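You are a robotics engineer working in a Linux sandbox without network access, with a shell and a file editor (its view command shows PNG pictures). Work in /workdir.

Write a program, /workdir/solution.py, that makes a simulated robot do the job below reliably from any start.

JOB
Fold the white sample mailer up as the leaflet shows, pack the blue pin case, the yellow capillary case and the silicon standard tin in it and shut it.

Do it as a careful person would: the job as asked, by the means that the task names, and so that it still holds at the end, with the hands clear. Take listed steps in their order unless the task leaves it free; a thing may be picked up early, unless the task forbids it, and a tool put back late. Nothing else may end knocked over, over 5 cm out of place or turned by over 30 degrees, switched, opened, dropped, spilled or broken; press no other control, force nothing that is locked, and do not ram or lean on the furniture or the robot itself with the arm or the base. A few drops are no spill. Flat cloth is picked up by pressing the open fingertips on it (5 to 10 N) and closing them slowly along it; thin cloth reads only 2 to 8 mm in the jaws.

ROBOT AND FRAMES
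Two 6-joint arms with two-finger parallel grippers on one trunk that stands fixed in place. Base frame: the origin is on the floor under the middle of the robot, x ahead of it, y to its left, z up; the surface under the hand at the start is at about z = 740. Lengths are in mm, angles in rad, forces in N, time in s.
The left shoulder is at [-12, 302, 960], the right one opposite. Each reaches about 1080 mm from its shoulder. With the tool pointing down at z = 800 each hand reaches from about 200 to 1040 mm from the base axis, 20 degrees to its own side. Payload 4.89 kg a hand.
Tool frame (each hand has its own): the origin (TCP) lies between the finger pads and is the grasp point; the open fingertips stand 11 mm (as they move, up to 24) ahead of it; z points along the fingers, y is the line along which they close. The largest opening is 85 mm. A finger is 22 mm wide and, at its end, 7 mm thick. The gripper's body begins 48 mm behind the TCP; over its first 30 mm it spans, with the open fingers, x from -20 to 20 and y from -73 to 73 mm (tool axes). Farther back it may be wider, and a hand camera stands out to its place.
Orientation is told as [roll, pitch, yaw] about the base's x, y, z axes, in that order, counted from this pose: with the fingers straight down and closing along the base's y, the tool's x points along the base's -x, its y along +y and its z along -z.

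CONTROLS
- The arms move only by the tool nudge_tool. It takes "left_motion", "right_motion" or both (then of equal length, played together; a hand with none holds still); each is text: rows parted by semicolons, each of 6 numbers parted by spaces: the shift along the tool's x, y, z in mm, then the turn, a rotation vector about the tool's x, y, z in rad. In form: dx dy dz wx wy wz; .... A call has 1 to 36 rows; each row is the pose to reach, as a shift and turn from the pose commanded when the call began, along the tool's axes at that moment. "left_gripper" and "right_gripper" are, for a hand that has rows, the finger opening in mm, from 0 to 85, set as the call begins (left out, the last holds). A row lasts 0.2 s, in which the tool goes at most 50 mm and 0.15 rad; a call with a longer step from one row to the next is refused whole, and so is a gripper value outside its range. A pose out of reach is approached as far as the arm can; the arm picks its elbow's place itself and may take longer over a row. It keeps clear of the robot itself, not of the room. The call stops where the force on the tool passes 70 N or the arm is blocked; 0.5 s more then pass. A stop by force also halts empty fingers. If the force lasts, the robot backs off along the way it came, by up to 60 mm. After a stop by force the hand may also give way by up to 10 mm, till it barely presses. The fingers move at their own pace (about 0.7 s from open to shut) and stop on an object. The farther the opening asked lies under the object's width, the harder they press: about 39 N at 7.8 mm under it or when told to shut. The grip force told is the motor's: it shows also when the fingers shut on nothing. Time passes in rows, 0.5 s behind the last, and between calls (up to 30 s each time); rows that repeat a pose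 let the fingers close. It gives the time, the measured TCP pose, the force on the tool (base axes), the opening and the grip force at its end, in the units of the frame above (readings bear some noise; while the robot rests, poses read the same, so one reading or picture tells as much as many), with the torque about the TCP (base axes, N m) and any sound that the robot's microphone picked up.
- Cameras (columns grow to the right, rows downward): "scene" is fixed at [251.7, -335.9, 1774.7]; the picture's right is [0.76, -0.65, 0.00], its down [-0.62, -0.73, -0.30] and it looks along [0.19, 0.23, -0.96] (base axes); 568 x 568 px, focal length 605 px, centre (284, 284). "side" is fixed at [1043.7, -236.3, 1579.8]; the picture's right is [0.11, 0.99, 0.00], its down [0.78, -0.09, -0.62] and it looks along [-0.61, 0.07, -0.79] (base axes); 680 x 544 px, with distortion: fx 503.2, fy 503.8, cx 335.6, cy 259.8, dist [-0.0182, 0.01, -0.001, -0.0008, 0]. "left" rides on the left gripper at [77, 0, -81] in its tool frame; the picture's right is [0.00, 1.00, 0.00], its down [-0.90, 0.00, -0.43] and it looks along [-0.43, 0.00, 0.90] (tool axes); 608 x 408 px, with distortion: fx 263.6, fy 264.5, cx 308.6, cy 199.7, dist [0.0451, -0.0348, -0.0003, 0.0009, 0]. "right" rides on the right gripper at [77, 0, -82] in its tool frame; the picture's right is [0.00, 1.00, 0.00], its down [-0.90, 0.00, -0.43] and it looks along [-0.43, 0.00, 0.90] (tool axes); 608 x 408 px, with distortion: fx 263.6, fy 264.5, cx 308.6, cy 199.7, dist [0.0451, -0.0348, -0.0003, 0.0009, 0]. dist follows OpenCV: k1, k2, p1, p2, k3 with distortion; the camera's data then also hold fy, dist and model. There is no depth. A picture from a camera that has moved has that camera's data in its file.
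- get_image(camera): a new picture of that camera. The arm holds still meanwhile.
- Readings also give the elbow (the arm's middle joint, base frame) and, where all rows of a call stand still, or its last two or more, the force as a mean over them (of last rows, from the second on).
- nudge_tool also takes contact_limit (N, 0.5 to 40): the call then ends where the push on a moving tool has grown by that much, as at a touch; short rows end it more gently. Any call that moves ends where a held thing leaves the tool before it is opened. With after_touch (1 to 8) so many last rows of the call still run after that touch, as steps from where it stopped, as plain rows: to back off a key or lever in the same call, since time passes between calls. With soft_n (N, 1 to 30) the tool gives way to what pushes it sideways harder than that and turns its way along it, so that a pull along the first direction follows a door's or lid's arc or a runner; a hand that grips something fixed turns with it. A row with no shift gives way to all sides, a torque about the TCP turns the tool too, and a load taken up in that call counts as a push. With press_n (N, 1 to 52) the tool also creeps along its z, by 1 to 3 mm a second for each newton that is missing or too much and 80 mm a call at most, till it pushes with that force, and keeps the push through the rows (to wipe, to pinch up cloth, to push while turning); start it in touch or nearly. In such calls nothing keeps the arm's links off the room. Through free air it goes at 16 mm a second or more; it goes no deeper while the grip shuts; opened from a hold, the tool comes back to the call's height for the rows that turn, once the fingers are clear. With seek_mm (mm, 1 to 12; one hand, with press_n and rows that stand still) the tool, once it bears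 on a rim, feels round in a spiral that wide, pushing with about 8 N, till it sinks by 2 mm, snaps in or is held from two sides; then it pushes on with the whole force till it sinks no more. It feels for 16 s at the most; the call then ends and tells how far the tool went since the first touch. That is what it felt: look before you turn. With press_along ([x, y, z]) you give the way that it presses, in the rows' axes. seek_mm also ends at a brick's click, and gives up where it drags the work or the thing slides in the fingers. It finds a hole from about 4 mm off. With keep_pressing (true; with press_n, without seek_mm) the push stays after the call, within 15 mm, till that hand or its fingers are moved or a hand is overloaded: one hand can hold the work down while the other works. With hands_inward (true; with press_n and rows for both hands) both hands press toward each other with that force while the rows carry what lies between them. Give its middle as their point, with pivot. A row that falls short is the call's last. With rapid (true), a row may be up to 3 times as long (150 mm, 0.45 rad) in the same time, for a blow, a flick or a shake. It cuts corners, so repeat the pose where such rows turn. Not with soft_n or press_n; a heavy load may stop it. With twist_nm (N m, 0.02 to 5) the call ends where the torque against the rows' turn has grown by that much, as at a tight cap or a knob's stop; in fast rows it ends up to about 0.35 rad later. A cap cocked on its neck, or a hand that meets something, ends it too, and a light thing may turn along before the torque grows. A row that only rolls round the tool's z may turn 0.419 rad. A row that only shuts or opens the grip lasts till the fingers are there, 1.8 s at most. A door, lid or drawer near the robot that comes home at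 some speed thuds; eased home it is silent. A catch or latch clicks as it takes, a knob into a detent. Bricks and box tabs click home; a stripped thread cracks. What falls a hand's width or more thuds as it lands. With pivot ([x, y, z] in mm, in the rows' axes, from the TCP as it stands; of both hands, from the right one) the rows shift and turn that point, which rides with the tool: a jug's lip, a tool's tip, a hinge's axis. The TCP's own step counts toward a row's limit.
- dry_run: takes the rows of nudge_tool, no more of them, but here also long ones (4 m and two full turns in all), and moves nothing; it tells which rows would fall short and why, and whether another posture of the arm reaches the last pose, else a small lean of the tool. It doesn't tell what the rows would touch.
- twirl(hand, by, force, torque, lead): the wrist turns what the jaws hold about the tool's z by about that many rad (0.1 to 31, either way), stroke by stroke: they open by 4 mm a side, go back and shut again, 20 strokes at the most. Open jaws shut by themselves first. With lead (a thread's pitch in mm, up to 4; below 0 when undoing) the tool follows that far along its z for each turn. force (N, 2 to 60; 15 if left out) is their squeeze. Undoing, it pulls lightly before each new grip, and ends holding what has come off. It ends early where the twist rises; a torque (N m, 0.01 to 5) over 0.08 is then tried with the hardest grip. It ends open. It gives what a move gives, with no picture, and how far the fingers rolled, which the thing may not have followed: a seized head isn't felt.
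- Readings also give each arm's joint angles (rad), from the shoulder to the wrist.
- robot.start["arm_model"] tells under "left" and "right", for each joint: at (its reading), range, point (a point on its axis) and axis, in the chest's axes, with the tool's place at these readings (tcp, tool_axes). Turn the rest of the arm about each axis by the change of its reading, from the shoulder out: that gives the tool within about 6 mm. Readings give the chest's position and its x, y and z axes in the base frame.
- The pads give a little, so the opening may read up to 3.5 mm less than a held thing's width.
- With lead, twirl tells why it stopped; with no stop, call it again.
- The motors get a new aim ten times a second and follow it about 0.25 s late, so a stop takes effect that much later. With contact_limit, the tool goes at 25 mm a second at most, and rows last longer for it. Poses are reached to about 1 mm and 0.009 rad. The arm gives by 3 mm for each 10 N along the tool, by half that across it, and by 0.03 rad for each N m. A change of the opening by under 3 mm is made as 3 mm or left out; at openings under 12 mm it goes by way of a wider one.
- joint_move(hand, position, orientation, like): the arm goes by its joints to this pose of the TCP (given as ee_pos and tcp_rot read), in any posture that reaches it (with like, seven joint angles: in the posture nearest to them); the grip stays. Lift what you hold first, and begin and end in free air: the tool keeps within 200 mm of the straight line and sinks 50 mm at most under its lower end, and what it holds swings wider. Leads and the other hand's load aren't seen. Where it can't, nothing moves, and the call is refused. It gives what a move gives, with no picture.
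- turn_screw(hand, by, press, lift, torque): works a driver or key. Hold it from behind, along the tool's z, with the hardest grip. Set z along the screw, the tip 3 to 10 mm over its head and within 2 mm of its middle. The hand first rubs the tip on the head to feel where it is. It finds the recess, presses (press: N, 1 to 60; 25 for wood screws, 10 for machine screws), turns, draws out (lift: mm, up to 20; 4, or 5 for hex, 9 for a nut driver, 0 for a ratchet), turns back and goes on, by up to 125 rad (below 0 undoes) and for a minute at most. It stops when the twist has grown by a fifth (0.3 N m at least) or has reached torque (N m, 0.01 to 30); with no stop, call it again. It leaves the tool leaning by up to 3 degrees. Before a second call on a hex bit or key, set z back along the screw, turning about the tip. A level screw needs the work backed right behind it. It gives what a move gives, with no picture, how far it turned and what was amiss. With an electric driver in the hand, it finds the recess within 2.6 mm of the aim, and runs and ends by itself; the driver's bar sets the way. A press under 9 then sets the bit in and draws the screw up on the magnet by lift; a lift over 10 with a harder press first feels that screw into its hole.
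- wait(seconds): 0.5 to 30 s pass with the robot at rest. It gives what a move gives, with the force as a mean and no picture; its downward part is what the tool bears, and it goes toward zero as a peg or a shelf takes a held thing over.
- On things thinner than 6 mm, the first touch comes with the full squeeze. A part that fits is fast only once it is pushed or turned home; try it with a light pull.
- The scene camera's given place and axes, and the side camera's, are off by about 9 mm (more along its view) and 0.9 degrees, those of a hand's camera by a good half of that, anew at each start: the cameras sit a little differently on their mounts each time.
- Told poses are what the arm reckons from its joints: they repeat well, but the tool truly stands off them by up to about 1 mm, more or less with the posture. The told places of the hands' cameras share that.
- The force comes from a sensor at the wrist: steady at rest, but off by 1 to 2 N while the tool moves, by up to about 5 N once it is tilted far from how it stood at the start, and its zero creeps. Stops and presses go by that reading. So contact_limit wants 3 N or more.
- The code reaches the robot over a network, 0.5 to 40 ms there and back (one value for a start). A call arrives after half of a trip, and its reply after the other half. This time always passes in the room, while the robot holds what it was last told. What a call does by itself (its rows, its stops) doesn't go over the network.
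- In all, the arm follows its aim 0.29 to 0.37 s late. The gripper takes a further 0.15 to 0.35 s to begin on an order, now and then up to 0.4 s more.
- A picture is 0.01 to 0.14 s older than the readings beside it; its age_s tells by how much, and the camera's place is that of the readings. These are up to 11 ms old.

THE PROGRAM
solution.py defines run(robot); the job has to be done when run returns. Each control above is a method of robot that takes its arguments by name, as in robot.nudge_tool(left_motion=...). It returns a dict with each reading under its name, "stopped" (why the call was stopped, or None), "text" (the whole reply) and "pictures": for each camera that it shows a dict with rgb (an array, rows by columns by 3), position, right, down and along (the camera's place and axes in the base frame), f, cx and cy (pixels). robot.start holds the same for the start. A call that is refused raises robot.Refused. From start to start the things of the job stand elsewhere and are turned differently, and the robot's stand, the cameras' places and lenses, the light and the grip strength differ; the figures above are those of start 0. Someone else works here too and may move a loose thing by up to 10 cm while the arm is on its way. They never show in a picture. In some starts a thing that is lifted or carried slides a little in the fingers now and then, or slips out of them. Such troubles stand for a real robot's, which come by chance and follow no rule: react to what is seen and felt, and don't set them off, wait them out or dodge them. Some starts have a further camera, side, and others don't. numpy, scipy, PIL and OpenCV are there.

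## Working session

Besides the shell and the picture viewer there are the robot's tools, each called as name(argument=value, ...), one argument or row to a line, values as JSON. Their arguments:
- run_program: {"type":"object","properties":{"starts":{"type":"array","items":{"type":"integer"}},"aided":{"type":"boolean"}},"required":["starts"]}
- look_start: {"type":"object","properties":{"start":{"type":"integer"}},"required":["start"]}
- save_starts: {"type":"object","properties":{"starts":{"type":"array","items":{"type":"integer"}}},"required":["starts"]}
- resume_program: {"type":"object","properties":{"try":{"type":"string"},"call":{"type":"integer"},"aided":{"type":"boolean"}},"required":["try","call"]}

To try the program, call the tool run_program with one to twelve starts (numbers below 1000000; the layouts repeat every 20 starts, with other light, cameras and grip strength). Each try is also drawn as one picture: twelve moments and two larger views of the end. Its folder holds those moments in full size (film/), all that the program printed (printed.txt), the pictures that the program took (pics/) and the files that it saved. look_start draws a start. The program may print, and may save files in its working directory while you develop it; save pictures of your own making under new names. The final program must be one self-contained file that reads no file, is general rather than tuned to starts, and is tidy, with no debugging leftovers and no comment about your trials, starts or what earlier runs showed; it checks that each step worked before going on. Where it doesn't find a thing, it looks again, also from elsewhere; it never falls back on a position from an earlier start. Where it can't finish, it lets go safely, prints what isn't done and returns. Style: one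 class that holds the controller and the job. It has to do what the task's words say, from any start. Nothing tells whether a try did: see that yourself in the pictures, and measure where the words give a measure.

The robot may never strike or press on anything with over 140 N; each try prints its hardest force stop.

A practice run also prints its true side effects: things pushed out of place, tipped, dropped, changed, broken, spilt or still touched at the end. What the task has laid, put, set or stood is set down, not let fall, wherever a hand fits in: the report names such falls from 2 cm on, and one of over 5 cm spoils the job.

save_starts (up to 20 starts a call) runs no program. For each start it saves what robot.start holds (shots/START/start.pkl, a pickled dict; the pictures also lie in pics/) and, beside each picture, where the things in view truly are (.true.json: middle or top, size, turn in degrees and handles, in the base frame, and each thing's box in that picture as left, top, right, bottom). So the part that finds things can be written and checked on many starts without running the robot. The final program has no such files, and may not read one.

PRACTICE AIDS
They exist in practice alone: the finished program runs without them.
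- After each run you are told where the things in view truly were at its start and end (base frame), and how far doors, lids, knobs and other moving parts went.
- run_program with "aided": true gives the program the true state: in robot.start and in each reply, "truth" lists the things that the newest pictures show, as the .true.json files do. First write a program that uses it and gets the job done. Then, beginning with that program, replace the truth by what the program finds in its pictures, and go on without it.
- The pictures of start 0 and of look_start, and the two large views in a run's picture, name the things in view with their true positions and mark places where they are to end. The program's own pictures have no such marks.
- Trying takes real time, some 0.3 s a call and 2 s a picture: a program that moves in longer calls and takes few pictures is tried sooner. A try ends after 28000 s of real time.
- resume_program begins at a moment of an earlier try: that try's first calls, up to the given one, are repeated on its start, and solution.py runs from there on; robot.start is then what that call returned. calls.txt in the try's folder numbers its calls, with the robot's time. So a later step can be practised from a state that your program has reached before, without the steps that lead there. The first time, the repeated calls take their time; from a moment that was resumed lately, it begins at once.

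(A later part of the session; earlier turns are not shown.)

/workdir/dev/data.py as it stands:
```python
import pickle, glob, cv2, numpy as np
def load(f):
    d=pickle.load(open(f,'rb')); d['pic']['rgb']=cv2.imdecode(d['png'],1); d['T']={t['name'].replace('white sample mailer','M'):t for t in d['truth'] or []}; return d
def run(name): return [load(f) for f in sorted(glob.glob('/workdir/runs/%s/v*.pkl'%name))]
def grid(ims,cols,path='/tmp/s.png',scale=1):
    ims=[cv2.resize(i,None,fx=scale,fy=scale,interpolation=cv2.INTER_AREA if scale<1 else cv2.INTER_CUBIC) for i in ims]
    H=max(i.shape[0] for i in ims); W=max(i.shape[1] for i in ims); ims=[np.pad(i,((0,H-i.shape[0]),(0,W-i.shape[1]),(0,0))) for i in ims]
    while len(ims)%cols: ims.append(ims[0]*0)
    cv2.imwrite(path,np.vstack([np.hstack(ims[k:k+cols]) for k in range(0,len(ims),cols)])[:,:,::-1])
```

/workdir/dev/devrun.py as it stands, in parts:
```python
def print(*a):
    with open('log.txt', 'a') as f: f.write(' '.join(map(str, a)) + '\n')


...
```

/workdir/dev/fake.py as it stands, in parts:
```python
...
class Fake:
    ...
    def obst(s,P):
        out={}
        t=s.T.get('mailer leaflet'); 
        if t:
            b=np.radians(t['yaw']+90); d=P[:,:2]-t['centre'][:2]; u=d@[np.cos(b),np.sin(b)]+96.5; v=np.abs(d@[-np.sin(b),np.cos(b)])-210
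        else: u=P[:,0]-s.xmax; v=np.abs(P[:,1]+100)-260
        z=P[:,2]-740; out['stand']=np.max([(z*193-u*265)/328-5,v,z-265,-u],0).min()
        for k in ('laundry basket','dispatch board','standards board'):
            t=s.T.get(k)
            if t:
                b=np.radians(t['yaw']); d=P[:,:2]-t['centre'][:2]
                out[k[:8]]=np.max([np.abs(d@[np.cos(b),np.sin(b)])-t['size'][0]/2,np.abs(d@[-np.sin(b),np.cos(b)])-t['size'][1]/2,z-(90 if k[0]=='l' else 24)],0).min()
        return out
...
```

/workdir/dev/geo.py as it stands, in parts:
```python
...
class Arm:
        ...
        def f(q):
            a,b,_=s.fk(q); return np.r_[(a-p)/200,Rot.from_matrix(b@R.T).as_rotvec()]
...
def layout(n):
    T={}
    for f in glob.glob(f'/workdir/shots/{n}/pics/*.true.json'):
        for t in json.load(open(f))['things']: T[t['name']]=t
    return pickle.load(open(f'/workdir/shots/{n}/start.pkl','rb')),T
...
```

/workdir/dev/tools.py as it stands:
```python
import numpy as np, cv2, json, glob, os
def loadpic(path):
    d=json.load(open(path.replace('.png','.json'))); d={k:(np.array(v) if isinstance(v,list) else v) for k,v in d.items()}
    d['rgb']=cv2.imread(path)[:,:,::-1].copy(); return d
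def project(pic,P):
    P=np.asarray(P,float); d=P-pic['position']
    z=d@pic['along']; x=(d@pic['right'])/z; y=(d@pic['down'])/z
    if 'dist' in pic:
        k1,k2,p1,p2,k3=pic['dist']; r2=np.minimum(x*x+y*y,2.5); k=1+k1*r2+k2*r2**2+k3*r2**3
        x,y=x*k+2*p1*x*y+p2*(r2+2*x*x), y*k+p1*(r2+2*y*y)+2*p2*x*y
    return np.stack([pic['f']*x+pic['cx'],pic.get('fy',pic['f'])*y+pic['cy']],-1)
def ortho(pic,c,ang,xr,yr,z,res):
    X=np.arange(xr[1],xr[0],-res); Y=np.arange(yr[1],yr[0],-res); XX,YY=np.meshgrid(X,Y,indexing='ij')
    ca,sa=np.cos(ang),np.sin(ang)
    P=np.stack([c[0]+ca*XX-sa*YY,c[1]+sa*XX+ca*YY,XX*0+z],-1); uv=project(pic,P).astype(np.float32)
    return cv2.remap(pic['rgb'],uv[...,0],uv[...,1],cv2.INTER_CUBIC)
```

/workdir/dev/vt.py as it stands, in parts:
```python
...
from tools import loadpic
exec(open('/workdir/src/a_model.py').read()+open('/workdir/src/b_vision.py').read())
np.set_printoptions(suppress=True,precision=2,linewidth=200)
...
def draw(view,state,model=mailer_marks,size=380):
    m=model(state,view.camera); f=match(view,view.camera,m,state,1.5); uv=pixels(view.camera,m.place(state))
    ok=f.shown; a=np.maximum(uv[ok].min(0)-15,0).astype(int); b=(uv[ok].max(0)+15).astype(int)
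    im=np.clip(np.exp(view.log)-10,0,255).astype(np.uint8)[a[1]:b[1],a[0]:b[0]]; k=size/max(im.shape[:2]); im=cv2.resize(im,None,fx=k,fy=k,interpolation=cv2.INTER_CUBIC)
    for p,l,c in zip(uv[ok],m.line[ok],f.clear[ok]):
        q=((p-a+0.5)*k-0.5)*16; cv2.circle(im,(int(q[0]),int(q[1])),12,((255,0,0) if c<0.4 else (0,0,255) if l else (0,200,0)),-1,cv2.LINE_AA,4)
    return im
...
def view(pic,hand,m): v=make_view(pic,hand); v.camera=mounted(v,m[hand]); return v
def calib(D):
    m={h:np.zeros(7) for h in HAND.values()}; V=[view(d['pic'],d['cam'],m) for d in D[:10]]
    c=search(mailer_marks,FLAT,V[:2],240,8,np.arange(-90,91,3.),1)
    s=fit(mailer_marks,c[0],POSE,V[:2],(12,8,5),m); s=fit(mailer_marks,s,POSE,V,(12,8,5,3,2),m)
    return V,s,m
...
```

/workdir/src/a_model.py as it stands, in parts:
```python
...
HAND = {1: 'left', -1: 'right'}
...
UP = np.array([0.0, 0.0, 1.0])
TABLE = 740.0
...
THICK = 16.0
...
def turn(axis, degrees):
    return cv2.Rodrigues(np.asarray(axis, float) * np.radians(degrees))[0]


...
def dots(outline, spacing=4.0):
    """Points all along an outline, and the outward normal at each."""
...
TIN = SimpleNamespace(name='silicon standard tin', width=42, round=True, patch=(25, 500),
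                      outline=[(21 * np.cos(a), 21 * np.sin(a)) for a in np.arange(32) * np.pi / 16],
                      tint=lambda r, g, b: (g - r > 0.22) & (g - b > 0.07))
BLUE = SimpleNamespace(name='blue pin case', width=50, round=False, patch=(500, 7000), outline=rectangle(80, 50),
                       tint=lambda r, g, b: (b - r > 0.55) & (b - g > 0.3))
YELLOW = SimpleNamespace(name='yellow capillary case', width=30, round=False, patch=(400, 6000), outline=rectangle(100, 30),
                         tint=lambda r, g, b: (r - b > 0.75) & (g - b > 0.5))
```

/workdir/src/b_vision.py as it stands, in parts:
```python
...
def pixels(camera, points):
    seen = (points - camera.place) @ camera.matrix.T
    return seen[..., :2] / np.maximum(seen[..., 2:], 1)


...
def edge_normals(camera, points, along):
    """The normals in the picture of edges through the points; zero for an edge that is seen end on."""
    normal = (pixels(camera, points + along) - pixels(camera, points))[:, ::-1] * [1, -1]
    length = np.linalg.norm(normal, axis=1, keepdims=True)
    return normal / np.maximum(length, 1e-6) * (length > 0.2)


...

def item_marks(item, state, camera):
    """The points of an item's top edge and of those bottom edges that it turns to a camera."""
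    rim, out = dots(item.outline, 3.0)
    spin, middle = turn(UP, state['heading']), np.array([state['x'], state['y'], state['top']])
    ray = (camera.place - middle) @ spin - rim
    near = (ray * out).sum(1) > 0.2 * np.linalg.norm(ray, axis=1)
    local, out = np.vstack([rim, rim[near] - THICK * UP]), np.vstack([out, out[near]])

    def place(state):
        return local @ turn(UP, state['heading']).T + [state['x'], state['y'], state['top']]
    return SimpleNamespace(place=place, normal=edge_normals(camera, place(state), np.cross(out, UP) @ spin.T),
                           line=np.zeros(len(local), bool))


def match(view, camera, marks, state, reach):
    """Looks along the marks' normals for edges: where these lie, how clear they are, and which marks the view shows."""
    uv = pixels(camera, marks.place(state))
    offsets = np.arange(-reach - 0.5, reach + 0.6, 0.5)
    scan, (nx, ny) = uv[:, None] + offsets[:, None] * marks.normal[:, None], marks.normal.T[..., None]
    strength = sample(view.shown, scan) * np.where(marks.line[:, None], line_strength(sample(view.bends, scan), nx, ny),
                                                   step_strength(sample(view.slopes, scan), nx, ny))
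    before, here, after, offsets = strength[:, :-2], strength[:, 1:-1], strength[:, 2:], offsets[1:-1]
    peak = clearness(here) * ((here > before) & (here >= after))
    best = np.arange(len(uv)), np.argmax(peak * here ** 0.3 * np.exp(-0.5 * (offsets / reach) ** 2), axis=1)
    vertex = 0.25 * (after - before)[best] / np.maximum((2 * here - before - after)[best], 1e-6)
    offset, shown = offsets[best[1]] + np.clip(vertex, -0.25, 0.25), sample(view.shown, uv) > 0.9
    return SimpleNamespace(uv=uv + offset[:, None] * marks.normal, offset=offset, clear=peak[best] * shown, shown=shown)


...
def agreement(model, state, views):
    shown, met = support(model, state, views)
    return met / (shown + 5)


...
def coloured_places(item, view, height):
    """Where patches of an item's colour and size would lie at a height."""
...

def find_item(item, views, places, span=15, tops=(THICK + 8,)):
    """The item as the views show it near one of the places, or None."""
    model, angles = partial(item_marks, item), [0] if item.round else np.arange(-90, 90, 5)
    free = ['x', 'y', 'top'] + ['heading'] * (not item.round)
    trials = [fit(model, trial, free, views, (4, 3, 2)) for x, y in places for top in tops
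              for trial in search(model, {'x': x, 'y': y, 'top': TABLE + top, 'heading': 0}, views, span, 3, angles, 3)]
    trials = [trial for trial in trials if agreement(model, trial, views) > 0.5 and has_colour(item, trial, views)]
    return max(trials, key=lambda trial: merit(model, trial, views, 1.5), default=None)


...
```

View /tmp/s.png

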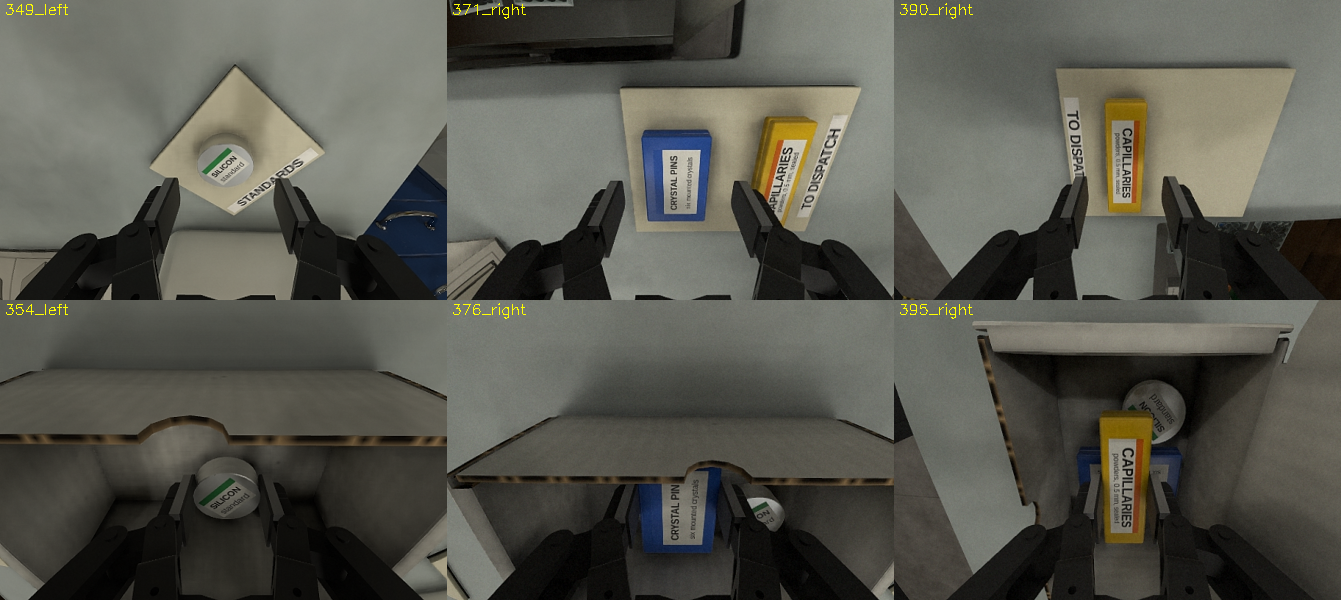

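```bash
cd /workdir; python3 - <<'E'
import re
p='src/b_vision.py'; s=open(p).read()
old=s[s.index('def item_marks'):s.index('def match')]
new='''def item_marks(item, state, camera):
    """The points of an item's outline as a camera sees it: the far edges of its top and the near ones of its bottom."""
    rim, out = dots(item.outline, 3.0)
    spin, middle = turn(UP, state['heading']), np.array([state['x'], state['y'], state['top']])
    local = rim - THICK * UP * ((((camera.place - middle) @ spin - rim) * out).sum(1, keepdims=True) > 0)

    def place(state):
        return local @ turn(UP, state['heading']).T + [state['x'], state['y'], state['top']]
    return SimpleNamespace(place=place, normal=edge_normals(camera, place(state), np.cross(out, UP) @ spin.T),
                           line=np.zeros(len(local), bool))


'''
s=s.replace(old,new); open(p,'w').write(s)
E
cat > /tmp/t.py <<'E'
import sys; sys.path.insert(0,'/workdir/dev')
from vt import *
import pickle
m=pickle.load(open('/tmp/m12.pkl','rb'))
ims=[]
for nm,item,tr in (('349_left',TIN,(590,328,0)),('371_right',BLUE,(616,-293,88)),('390_right',YELLOW,(536,-290,88))):
    v=old('033',nm,m); pl=list(coloured_places(item,v,TABLE+24)); t=time.time()
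    s=find_item(item,[v],pl); print(nm,np.round(pl),s and {k:round(float(x),1) for k,x in s.items()},tr,s and agreement(partial(item_marks,item),s,[v]),time.time()-t)
    if s: ims.append(draw(v,s,partial(item_marks,item),400))
grid(ims,3)
E
python3 /tmp/t.py
```

```text
349_left [[584. 324.]] {'x': 590.1, 'y': 329.8, 'top': 763.4, 'heading': 0.0} (590, 328, 0) 0.6285789575216068 0.19402432441711426
371_right [[ 615. -310.]] {'x': 615.7, 'y': -289.9, 'top': 761.0, 'heading': -91.8} (616, -293, 88) 0.9222298416450461 0.21212005615234375
390_right [[ 539. -273.]] {'x': 536.9, 'y': -290.7, 'top': 760.2, 'heading': -91.7} (536, -290, 88) 0.9319091682260348 0.20596623420715332
```

View /tmp/s.png

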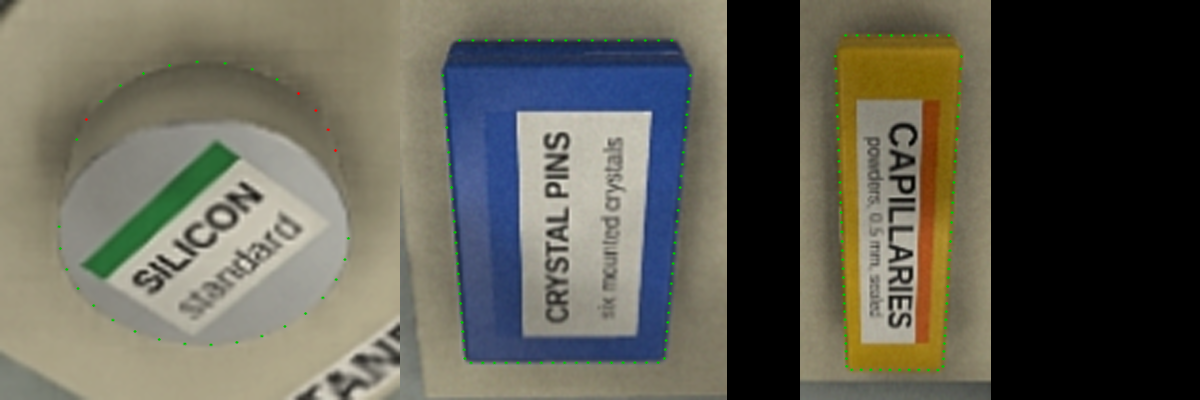

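```bash
cd /workdir; python3 - <<'E'
p='src/b_vision.py'; s=open(p).read()
s=s.replace('''    """The points of an item's outline as a camera sees it: the far edges of its top and the near ones of its bottom."""''','''    """The points of a case's outline as a camera sees it, or of the tin's top edge, since its bright side hardly shows."""''')
s=s.replace('''    local = rim - THICK * UP * ((((camera.place - middle) @ spin - rim) * out).sum(1, keepdims=True) > 0)
''','''    near = (((camera.place - middle) @ spin - rim) * out).sum(1, keepdims=True) > 0
    local = rim - 0.4 * out - (near & (not item.round)) * (THICK * UP + 0.7 * out)
''')
s=s.replace("def find_item(item, views, places, span=15,","def find_item(item, views, places, span=27,")
open(p,'w').write(s)
E
python3 /tmp/t.py
cat > /tmp/t2.py <<'E'
import sys; sys.path.insert(0,'/workdir/dev')
from vt import *
from geo import layout
from multiprocessing import Pool
def one(n):
    D=run('036_start%d'%n); V,s,m=calib(D); _,T=layout(n%20); out=[]
    for item in (TIN,BLUE,YELLOW):
        t=T[item.name]; row=[]
        for k,v in enumerate(V):
            uv=pixels(v.camera,np.array([*t['centre'][:2],764.])); vis=10<uv[0]<598 and 10<uv[1]<398
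            pl=list(coloured_places(item,v,TABLE+24)); f=find_item(item,[v],pl)
            if f: row.append('%d:(%.0f %.0f %.0f %.0f a%.2f)'%(k,f['x']-t['centre'][0],f['y']-t['centre'][1],f['top']-764,0 if item.round else (f['heading']-t['yaw']+90)%180-90,agreement(partial(item_marks,item),f,[v])))
            elif vis: row.append('%d:MISS%d'%(k,len(pl)))
        out.append('%d %s '%(n,item.name[:4])+' '.join(row))
    return '\n'.join(out)
with Pool(2) as p: print('\n'.join(p.map(one,[12,13,20,47])))
E
python3 /tmp/t2.py
```

```text
349_left [[584. 324.]] {'x': 588.1, 'y': 329.8, 'top': 765.6, 'heading': 0.0} (590, 328, 0) 0.7436162654879886 0.21181249618530273
371_right [[ 615. -310.]] {'x': 615.7, 'y': -291.7, 'top': 763.1, 'heading': -91.8} (616, -293, 88) 0.92453252829936 0.25415587425231934
390_right [[ 539. -273.]] {'x': 536.9, 'y': -289.0, 'top': 762.7, 'heading': 88.3} (536, -290, 88) 0.9131514560274692 0.24628067016601562
12 sili 0:(-3 0 3 0 a0.82) 3:(-2 -3 4 0 a0.82) 4:(-2 0 -1 0 a0.78) 5:(-3 -2 2 0 a0.79) 6:MISS0 7:(-8 -24 4 0 a0.52) 9:MISS0
12 blue 0:(6 38 -5 -2 a0.72) 1:(2 2 -4 0 a0.90) 2:(1 -4 -5 1 a0.91) 3:(2 4 -7 1 a0.84) 5:(5 38 -4 2 a0.65) 7:(1 1 -4 0 a0.93) 8:(3 -6 -10 1 a0.92) 9:(4 -1 -4 0 a0.93)
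12 yell 1:(3 1 -4 0 a0.87) 2:(0 5 1 0 a0.89) 3:(1 26 3 0 a0.86) 5:MISS3 7:(1 0 -5 0 a0.89) 8:(0 1 -3 -1 a0.90) 9:MISS1
13 sili 0:(-2 1 1 0 a0.80) 1:(-9 -20 0 0 a0.57) 3:(-1 -2 3 0 a0.81) 4:(-0 -1 0 0 a0.74) 5:(-4 -2 3 0 a0.79) 6:MISS0 7:(-0 -2 1 0 a0.73) 9:(-0 -0 -1 0 a0.72)
13 blue 1:MISS0 2:(-1 -5 -4 -0 a0.86) 4:(266 932 2 66 a0.70) 5:(1 -2 -2 -0 a0.90) 7:(-1 -4 -8 -0 a0.92) 8:(0 -9 -10 -1 a0.92) 9:(2 -2 -5 0 a0.92)
13 yell 1:MISS1 2:(-6 14 -1 -0 a0.72) 3:(-13 31 3 -1 a0.71) 5:(-19 40 5 1 a0.67) 7:MISS0 8:(-1 4 1 1 a0.89) 9:MISS1
20 sili 0:(-4 -3 7 0 a0.82) 3:(-1 -7 6 0 a0.81) 4:MISS0 5:(-0 -2 1 0 a0.65) 6:MISS0
20 blue 0:(190 810 5 -47 a0.68) 1:(1 -1 -7 -0 a0.94) 2:(-2 -10 -7 -0 a0.93) 3:(-3 -8 -9 -0 a0.94) 5:(34 26 -17 90 a0.70) 6:(-0 -0 -3 -1 a0.91) 7:(-1 -1 -4 -1 a0.88) 8:MISS1
20 yell 0:(397 -25 3 -48 a0.59) 1:(1 -1 -1 -0 a0.89) 2:(0 -7 -4 -0 a0.85) 3:(16 16 -1 -0 a0.70) 7:(-1 -4 -7 -0 a0.90) 8:(21 23 3 -0 a0.62) 9:MISS1
47 sili 0:(-2 1 1 0 a0.81) 1:MISS0 2:(-1 1 4 0 a0.84) 3:(-1 -1 5 0 a0.83) 4:(1 2 -2 0 a0.78) 5:(-3 -0 2 0 a0.77) 6:(-0 -1 -1 0 a0.59) 7:(-0 -4 4 0 a0.74) 9:MISS0
47 blue 0:(-26 39 -1 -5 a0.71) 1:(5 -2 -9 -0 a0.93) 2:(11 11 -8 6 a0.69) 3:(20 20 4 -0 a0.65) 5:(-14 33 -3 0 a0.69) 7:(2 -5 -8 -0 a0.93) 8:(3 -10 -8 -0 a0.92) 9:(1 -1 -2 -0 a0.89)
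47 yell 1:MISS2 2:MISS1 5:(-24 12 -1 -17 a0.50) 7:(-0 -5 -7 -0 a0.91) 8:MISS1 9:(5 -2 -6 6 a0.57)
```

```bash
cd /workdir; cat > /tmp/t3.py <<'E'
import sys; sys.path.insert(0,'/workdir/dev')
from vt import *
from geo import layout
ims=[]
for n,ks in ((12,(5,9)),(13,(1,7,9)),(20,(8,9,0)),(47,(1,2,8,9))):
    D=run('036_start%d'%n); _,T=layout(n%20); m={h:np.zeros(7) for h in HAND.values()}
    for k in ks:
        v=view(D[k]['pic'],D[k]['cam'],m)
        im=np.clip(np.exp(v.log)-10,0,255).astype(np.uint8).copy()
        for item,c in ((BLUE,(0,255,255)),(YELLOW,(255,0,255)),(TIN,(255,0,0))):
            t=item.tint(*np.moveaxis(cv2.GaussianBlur(v.log,(0,0),0.7),-1,0)).astype(np.uint8)
            cv2.drawContours(im,cv2.findContours(t,cv2.RETR_EXTERNAL,cv2.CHAIN_APPROX_NONE)[0],-1,c,1)
        cv2.putText(im,'%d:%d'%(n,k),(5,20),0,0.7,(255,255,0),2); ims.append(im)
grid(ims,4,scale=0.62)
E
python3 /tmp/t3.py
```

```text
(no output)
```

View /tmp/s.png

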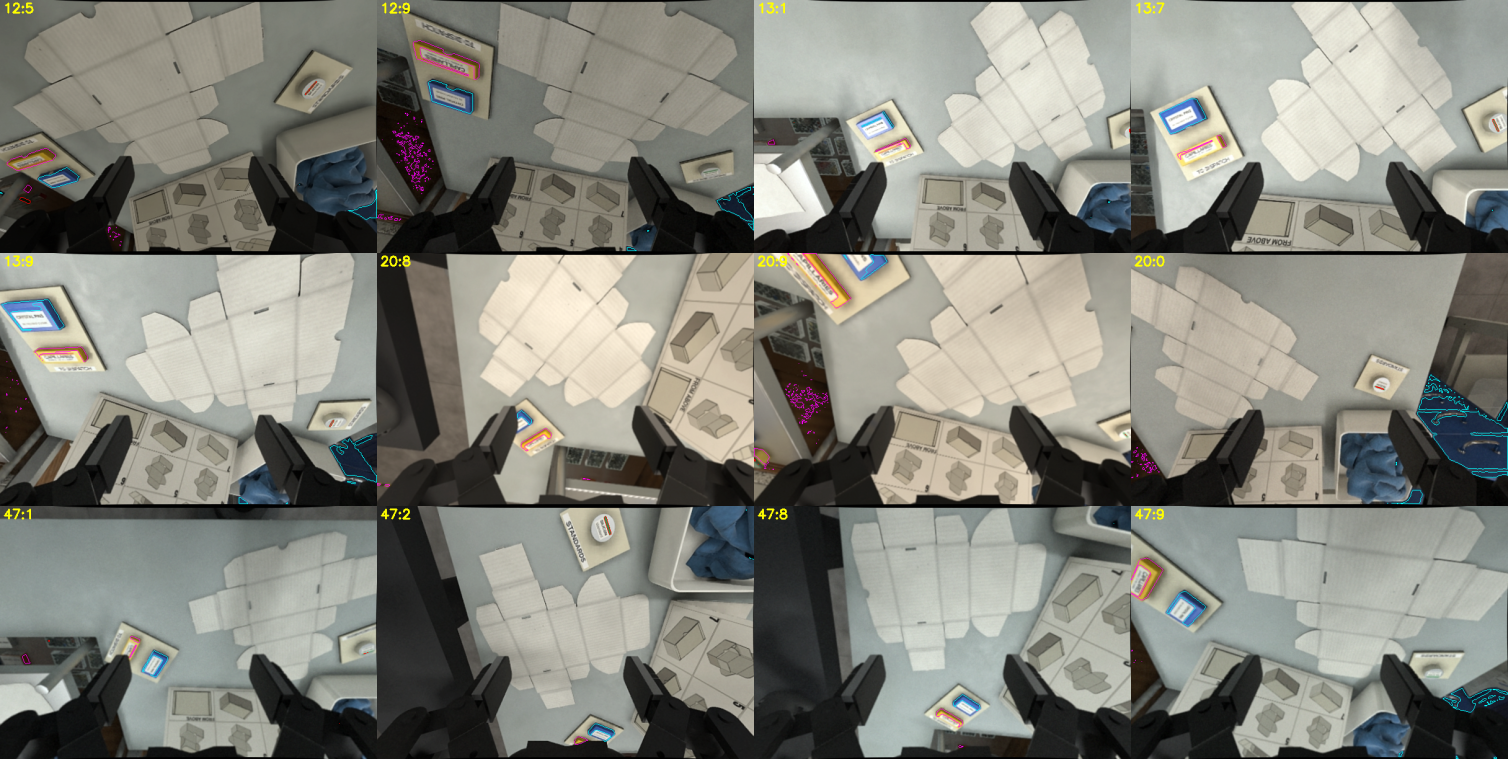

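```bash
cd /workdir; cat > /tmp/t4.py <<'E'
import sys; sys.path.insert(0,'/workdir/dev')
from vt import *
import json
rows={'blue':[], 'yell':[], 'sili':[], 'board':[]}
for n in range(20):
    for f in glob.glob(f'/workdir/shots/{n}/pics/*.true.json'):
        if 'scene' in f or 'side' in f: continue
        T={t['name']:t for t in json.load(open(f))['things']}
        rgb=cv2.imread(f.replace('.true.json','.png'))[:,:,::-1]; log=cv2.GaussianBlur(np.log(rgb.astype(np.float32)+10),(0,0),0.7)
        br=log.mean(2)>np.median(log.mean(2)); w=np.median(log[br],0); L=log-w
        for item in (BLUE,YELLOW,TIN):
            t=T.get(item.name)
            if not t or 'box' not in t: continue
            a,b,c,d=t['box']; P=L[max(b,0):d,max(a,0):c].reshape(-1,3)
            if len(P)<300: continue
            r,g,bb=P.T
            key={'blue':bb-r,'yell':np.minimum(r-bb,g-bb),'sili':g-np.maximum(r,bb)}[item.name[:4]]
            sel=key>np.percentile(key,{'blue':75,'yell':80,'sili':98}[item.name[:4]])
            rows[item.name[:4]].append((n,np.exp(w.mean()),*np.median(np.c_[r-bb,g-bb,g-r,P.mean(1)][sel],0)))
        t=T.get('dispatch board')
        if t and 'box' in t:
            a,b,c,d=t['box']; P=L[max(b,0):d,max(a,0):c].reshape(-1,3); P=P[P.mean(1)>-0.3]
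            if len(P)>300: r,g,bb=P.T; rows['board'].append((n,np.exp(w.mean()),*np.percentile(np.c_[r-bb,g-bb,g-r,P.mean(1)],70,axis=0)))
for k,v in rows.items():
    v=np.array(v); print(k,len(v),'white r-b g-b g-r light'); print(np.percentile(v[:,1:],[0,10,50,90,100],axis=0))
E
python3 /tmp/t4.py
```

```text
blue 27 white r-b g-b g-r light
[[118.31  -1.17  -0.66   0.02  -0.98]
 [141.63  -1.1   -0.63   0.04  -0.75]
 [165.72  -0.88  -0.55   0.33  -0.54]
 [198.91  -0.05  -0.02   0.46  -0.1 ]
 [209.55  -0.02  -0.01   0.51  -0.03]]
yell 26 white r-b g-b g-r light
[[126.02   0.02   0.02  -0.23  -0.97]
 [150.06   0.1    0.05  -0.2   -0.52]
 [168.87   1.18   0.94  -0.17  -0.35]
 [195.21   1.37   1.11  -0.03  -0.02]
 [209.55   1.46   1.2   -0.01   0.1 ]]
sili 18 white r-b g-b g-r light
[[118.31  -0.26   0.01   0.01  -0.63]
 [148.88  -0.2    0.22   0.31  -0.5 ]
 [167.8   -0.14   0.34   0.49  -0.42]
 [196.08  -0.08   0.39   0.57  -0.29]
 [212.38   0.     0.52   0.78  -0.21]]
board 31 white r-b g-b g-r light
[[118.31  -0.06  -0.02   0.01  -0.14]
 [149.49  -0.02  -0.     0.01  -0.1 ]
 [169.87   0.09   0.08   0.04  -0.01]
 [195.55   0.13   0.09   0.05   0.04]
 [209.55   0.14   0.1    0.06   0.1 ]]
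```

```bash
cd /workdir; cat runs/*/log.txt runs/*/printed.txt 2>/dev/null | grep -E '^\s+>|STOP|OFF' | sed -E 's/[0-9]+(\.[0-9]+)?/N/g' | sort | uniq -c | sort -rn | cut -c1-330 | head -30; head -12 runs/035_start12/calls.txt | cut -c1-200; tail -3 runs/035_start12/calls.txt | cut -c1-200
```

```text
      8 STOP stopped in row N (left hand): the force on the tool changed by as much as was asked; the commanded pose now lies on the row's line, as far along as the tool got
      7 OFF right N []
      5      > right joints allow a turn about the tool's z of: [N, -N]
      2 STOP stopped in row N (right hand): the held thing left the tool; the commanded pose is now the measured one
      2 STOP stopped in row N (right hand): the force on the tool changed by as much as was asked; the commanded pose now lies on the row's line, as far along as the tool got
      2 OFF right N clock: N
      2 OFF right N ['stopped in row N (right hand): the held thing left the tool; the commanded pose is now the measured one']
      2      > stopped in row N (right hand): the held thing left the tool; the commanded pose is now the measured one
      2      > stopped in row N (right hand): the force on the tool changed by as much as was asked; the commanded pose now lies on the row's line, as far along as the tool got
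      2      > stopped in row N (left hand): the force on the tool changed by as much as was asked; the commanded pose now lies on the row's line, as far along as the tool got
      2      > heard: click
      1 OFF left N clock: N
      1 OFF left N []
      1      > left joints allow a turn about the tool's z of: [N, -N] | right joints allow a turn about the tool's z of: [N, -N]
      1      > left joints allow a turn about the tool's z of: [N, -N]
1 0.1 s get_image
2 1.7 s nudge_tool
3 4.8 s nudge_tool
4 6.4 s nudge_tool
5 8.5 s nudge_tool
6 8.5 s get_image
7 9.9 s nudge_tool
8 11.4 s nudge_tool
9 12.2 s nudge_tool
10 14.6 s nudge_tool
11 16.2 s nudge_tool
12 17.8 s nudge_tool
487 526.8 s get_image
488 526.8 s get_image
489 526.8 s get_image
```

```bash
cd /workdir; tail -60 runs/032_start12/log.txt | cut -c1-200 | grep -v '^     >' | tail -42; echo; grep -v '^     >' runs/035_start12/log.txt | cut -c1-150 | sed -E 's/(l|r)(BacEar|FroEar|Inn|Out|wTop|Innw|Outw)[a-zA-Z]*=[0-9]+ ?//g' | tail -48
```

```text
loc t=315 [475.0, 17.0, 741.0] -87.0  Bacw=88 Frow=88 lBacEar=87 lFroEar=87 lOutw=30 rBacEar=89 rFroEar=89 rInnw=85 rOutw=90 rwTop=95
   hold r F [-4.9 -2.9 23.7] w 9.2 20.1
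loc t=322 [473.0, 18.0, 741.0] -87.0  Bacw=88 Frow=88 lFroEar=87 rBacEar=90 rInnw=86 rOutw=90 rwTop=94
   top l F [-2.2  0.6 14.1] w 0.0
 top t=332 [473.0, 18.0, 741.0] -87.0  lBacEar=90 lFroEar=90 lInnw=18 lLidWin=3 lOutw=90 lwTop=101 rBacEar=90 rFroEar=90 rInnw=86 rOutw=90 rwTop=94
 free t=336 [473.0, 18.0, 741.0] -87.0  Bacw=88 Frow=88 lInnw=6 lLidWin=3 lwTop=51 rBacEar=90 rFroEar=90 rInnw=86 rOutw=90 rwTop=94
   over l F [1.2 0.2 1.8] w 44.9
 over t=341 [473.0, 18.0, 741.0] -87.0  lBacEar=90 lFroEar=90 lInnw=11 lLidWin=3 lOutw=90 lwTop=98 rBacEar=90 rFroEar=90 rInnw=86 rOutw=90 rwTop=94
   push l F [-1.3 -6.5 -1.4] w 35.2
 push t=346 [474.0, 18.0, 742.0] -87.0  Bacw=89 Frow=89 lBacEar=89 lFroEar=89 lInnw=64 lOutw=89 lwTop=98 rBacEar=90 rInnw=86 rOutw=90 rwTop=94
   push l F [-1.4 -7.8 -1.8] w 35.6
 push t=348 [474.0, 20.0, 742.0] -87.0  Frow=89 lBacEar=89 lFroEar=89 lInnw=81 lOutw=89 lwTop=85 rBacEar=90 rInnw=86 rOutw=90 rwTop=95
   push l F [ 0.1 -8.7 -2.5] w 35.6
 push t=349 [474.0, 21.0, 742.0] -87.0  Frow=89 lBacEar=89 lFroEar=89 lInnw=102 lOutw=90 lwTop=72 rBacEar=90 rInnw=86 rOutw=90 rwTop=95
   push l F [ -0.9 -11.6  -4.3] w 36.1
 push t=351 [474.0, 21.0, 742.0] -87.0  Frow=89 lBacEar=90 lFroEar=90 lInnw=110 lOutw=90 lwTop=70 rBacEar=89 rInnw=86 rOutw=90 rwTop=95
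   push l F [-2.6 -9.1  8.9] w 35.6 heard: click
 push t=352 [474.0, 21.0, 741.0] -87.0  Frow=89 lBacEar=89 lFroEar=89 lInnw=98 lOutw=90 lwTop=83 rBacEar=89 rInnw=86 rOutw=90 rwTop=95
 free t=356 [474.0, 21.0, 742.0] -87.0  lBacEar=89 lFroEar=89 lInnw=96 lOutw=90 lwTop=83 rBacEar=89 rFroEar=89 rInnw=86 rOutw=90 rwTop=95
   press l F [-4.6 -1.1 14.4] w 0.0
 press t=360 [474.0, 20.0, 741.0] -87.0  lBacEar=89 lFroEar=89 lInnw=84 lOutw=90 lwTop=95 rBacEar=89 rFroEar=89 rInnw=86 rOutw=90 rwTop=95
opened [ 0.2 -2.2 -4.4]
 end t=366 [473.0, 22.0, 742.0] -87.0  lBacEar=89 lFroEar=90 lInnw=85 lOutw=90 lwTop=95 rBacEar=89 rInnw=86 rOutw=90 rwTop=94

loc t=464 [470.0, 26.0, 741.0] -84.0  Bacw=89 Frow=90 lLidWin=98 Lid=-20 
loc t=468 [470.0, 26.0, 741.0] -84.0  lLidWin=98 Lid=-20 
   hold l F [-0.1  0.7 24.7] w 60.5 [-10.9  88.6  67.7]
loc t=475 [470.0, 26.0, 741.0] -85.0  Bacw=89 Frow=90 lLidWin=98 Lid=-20 
   wing r F [-0.1 -0.3  1.1] w 0.0
 wing t=482 [469.0, 25.0, 741.0] -86.0  Bacw=90 Frow=90 lLidWin=98 Lid=-25 rLidWin=172 
 free t=487 [469.0, 25.0, 741.0] -86.0  Bacw=90 Frow=90 lLidWin=98 Lid=-19 rLidWin=96 
 astride t=491 [469.0, 25.0, 741.0] -86.0  Bacw=90 Frow=90 lLidWin=98 Lid=-19 rLidWin=96 
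   tuck r F [ 0.3 -0.5  2.8] w 3.2
 tuck t=495 [469.0, 25.0, 742.0] -86.0  Bacw=89 Frow=90 lLidWin=98 Lid=-24 rLidWin=96 TucFla=19
   tuck r F [-0.   0.8  4.7] w 3.2
 tuck t=496 [469.0, 25.0, 741.0] -85.0  Bacw=88 Frow=90 lLidWin=98 Lid=-30 rLidWin=96 TucFla=44
   tuck r F [1.7 0.3 5.4] w 2.8
 tuck t=497 [469.0, 25.0, 741.0] -85.0  Bacw=88 Frow=90 lLidWin=98 Lid=-37 rLidWin=96 TucFla=69
   tuck r F [3.3 3.1 5.7] w 3.2
 tuck t=498 [470.0, 24.0, 741.0] -85.0  Bacw=87 Frow=90 lLidWin=98 Lid=-43 rLidWin=96 TucFla=99
 free t=506 [470.0, 24.0, 741.0] -85.0  Bacw=90 Frow=90 lLidWin=98 Lid=-19 rLidWin=96 TucFla=54
loc t=506 [470.0, 24.0, 741.0] -85.0  Bacw=90 Frow=90 lLidWin=98 Lid=-19 rLidWin=96 TucFla=54
   shut r F [0.2 0.3 0.6] w 50.4 [-22  58   0]
 shut t=510 [470.0, 24.0, 741.0] -85.0  Bacw=90 Frow=90 lLidWin=98 Lid=-17 rLidWin=96 TucFla=55
   shut r F [1.  0.4 0.7] w 50.4 [-10  68   0]
 shut t=512 [470.0, 24.0, 741.0] -85.0  Bacw=90 Frow=90 lLidWin=98 Lid=-5 rLidWin=96 TucFla=60
   shut r F [ 0.8 -0.6  1.8] w 50.4 [ 5 76  0]
 shut t=514 [470.0, 24.0, 741.0] -85.0  Bacw=90 Frow=90 lLidWin=97 Lid=10 rLidWin=96 TucFla=68
   shut r F [0.6 0.6 2.5] w 50.4 [20 86  0]
 shut t=515 [470.0, 24.0, 741.0] -85.0  Bacw=91 Frow=90 lLidWin=97 Lid=24 rLidWin=96 TucFla=79
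   shut r F [0.  1.2 3.7] w 50.8 [30 96  0]
 shut t=516 [470.0, 24.0, 741.0] -85.0  Bacw=91 Frow=90 lLidWin=97 Lid=34 rLidWin=96 TucFla=91
   shut r F [-1.3 -0.9  3.7] w 50.8 [ 40 107  -4]
 shut t=518 [470.0, 24.0, 741.0] -85.0  Bacw=91 Frow=90 lLidWin=97 Lid=45 rLidWin=96 TucFla=105
   shut r F [-1.1  0.7  3.6] w 50.8 [ 48 114 -11]
 shut t=519 [470.0, 24.0, 741.0] -85.0  Frow=90 lLidWin=97 Lid=51 rLidWin=96 TucFla=114
   shut r F [-1.9  0.8  3.6] w 50.8 [ 53 115 -16]
 shut t=520 [470.0, 24.0, 741.0] -85.0  Frow=90 lLidWin=97 Lid=50 rLidWin=96 TucFla=115
   shut r F [1.1 0.7 4.8] w 51.3 [ 58 113 -20]
 shut t=521 [470.0, 24.0, 741.0] -85.0  Frow=90 lLidWin=97 Lid=55 rLidWin=96 TucFla=115
   home r F [0.6 0.2 3.7] w 50.8 64
 home t=523 [470.0, 24.0, 741.0] -85.0  Frow=90 lLidWin=97 Lid=61 rLidWin=96 TucFla=107
   home r F [ 1.4 -1.   3.8] w 50.8 70
 home t=524 [470.0, 24.0, 741.0] -85.0  Frow=89 lLidWin=97 Lid=65 rLidWin=96 TucFla=106
   home r F [ 0.4 -0.9  3.9] w 50.8 80
 home t=525 [470.0, 24.0, 741.0] -85.0  Frow=89 lLidWin=97 Lid=78 rLidWin=96 TucFla=100
   home r F [-0.2 -0.3  3.1] w 50.4 91
 home t=526 [470.0, 24.0, 741.0] -85.0  Frow=89 lLidWin=97 Lid=90 rLidWin=96 TucFla=89
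 free t=527 [470.0, 24.0, 741.0] -85.0  Bacw=91 Frow=89 lLidWin=97 Lid=91 rLidWin=96 TucFla=89
```

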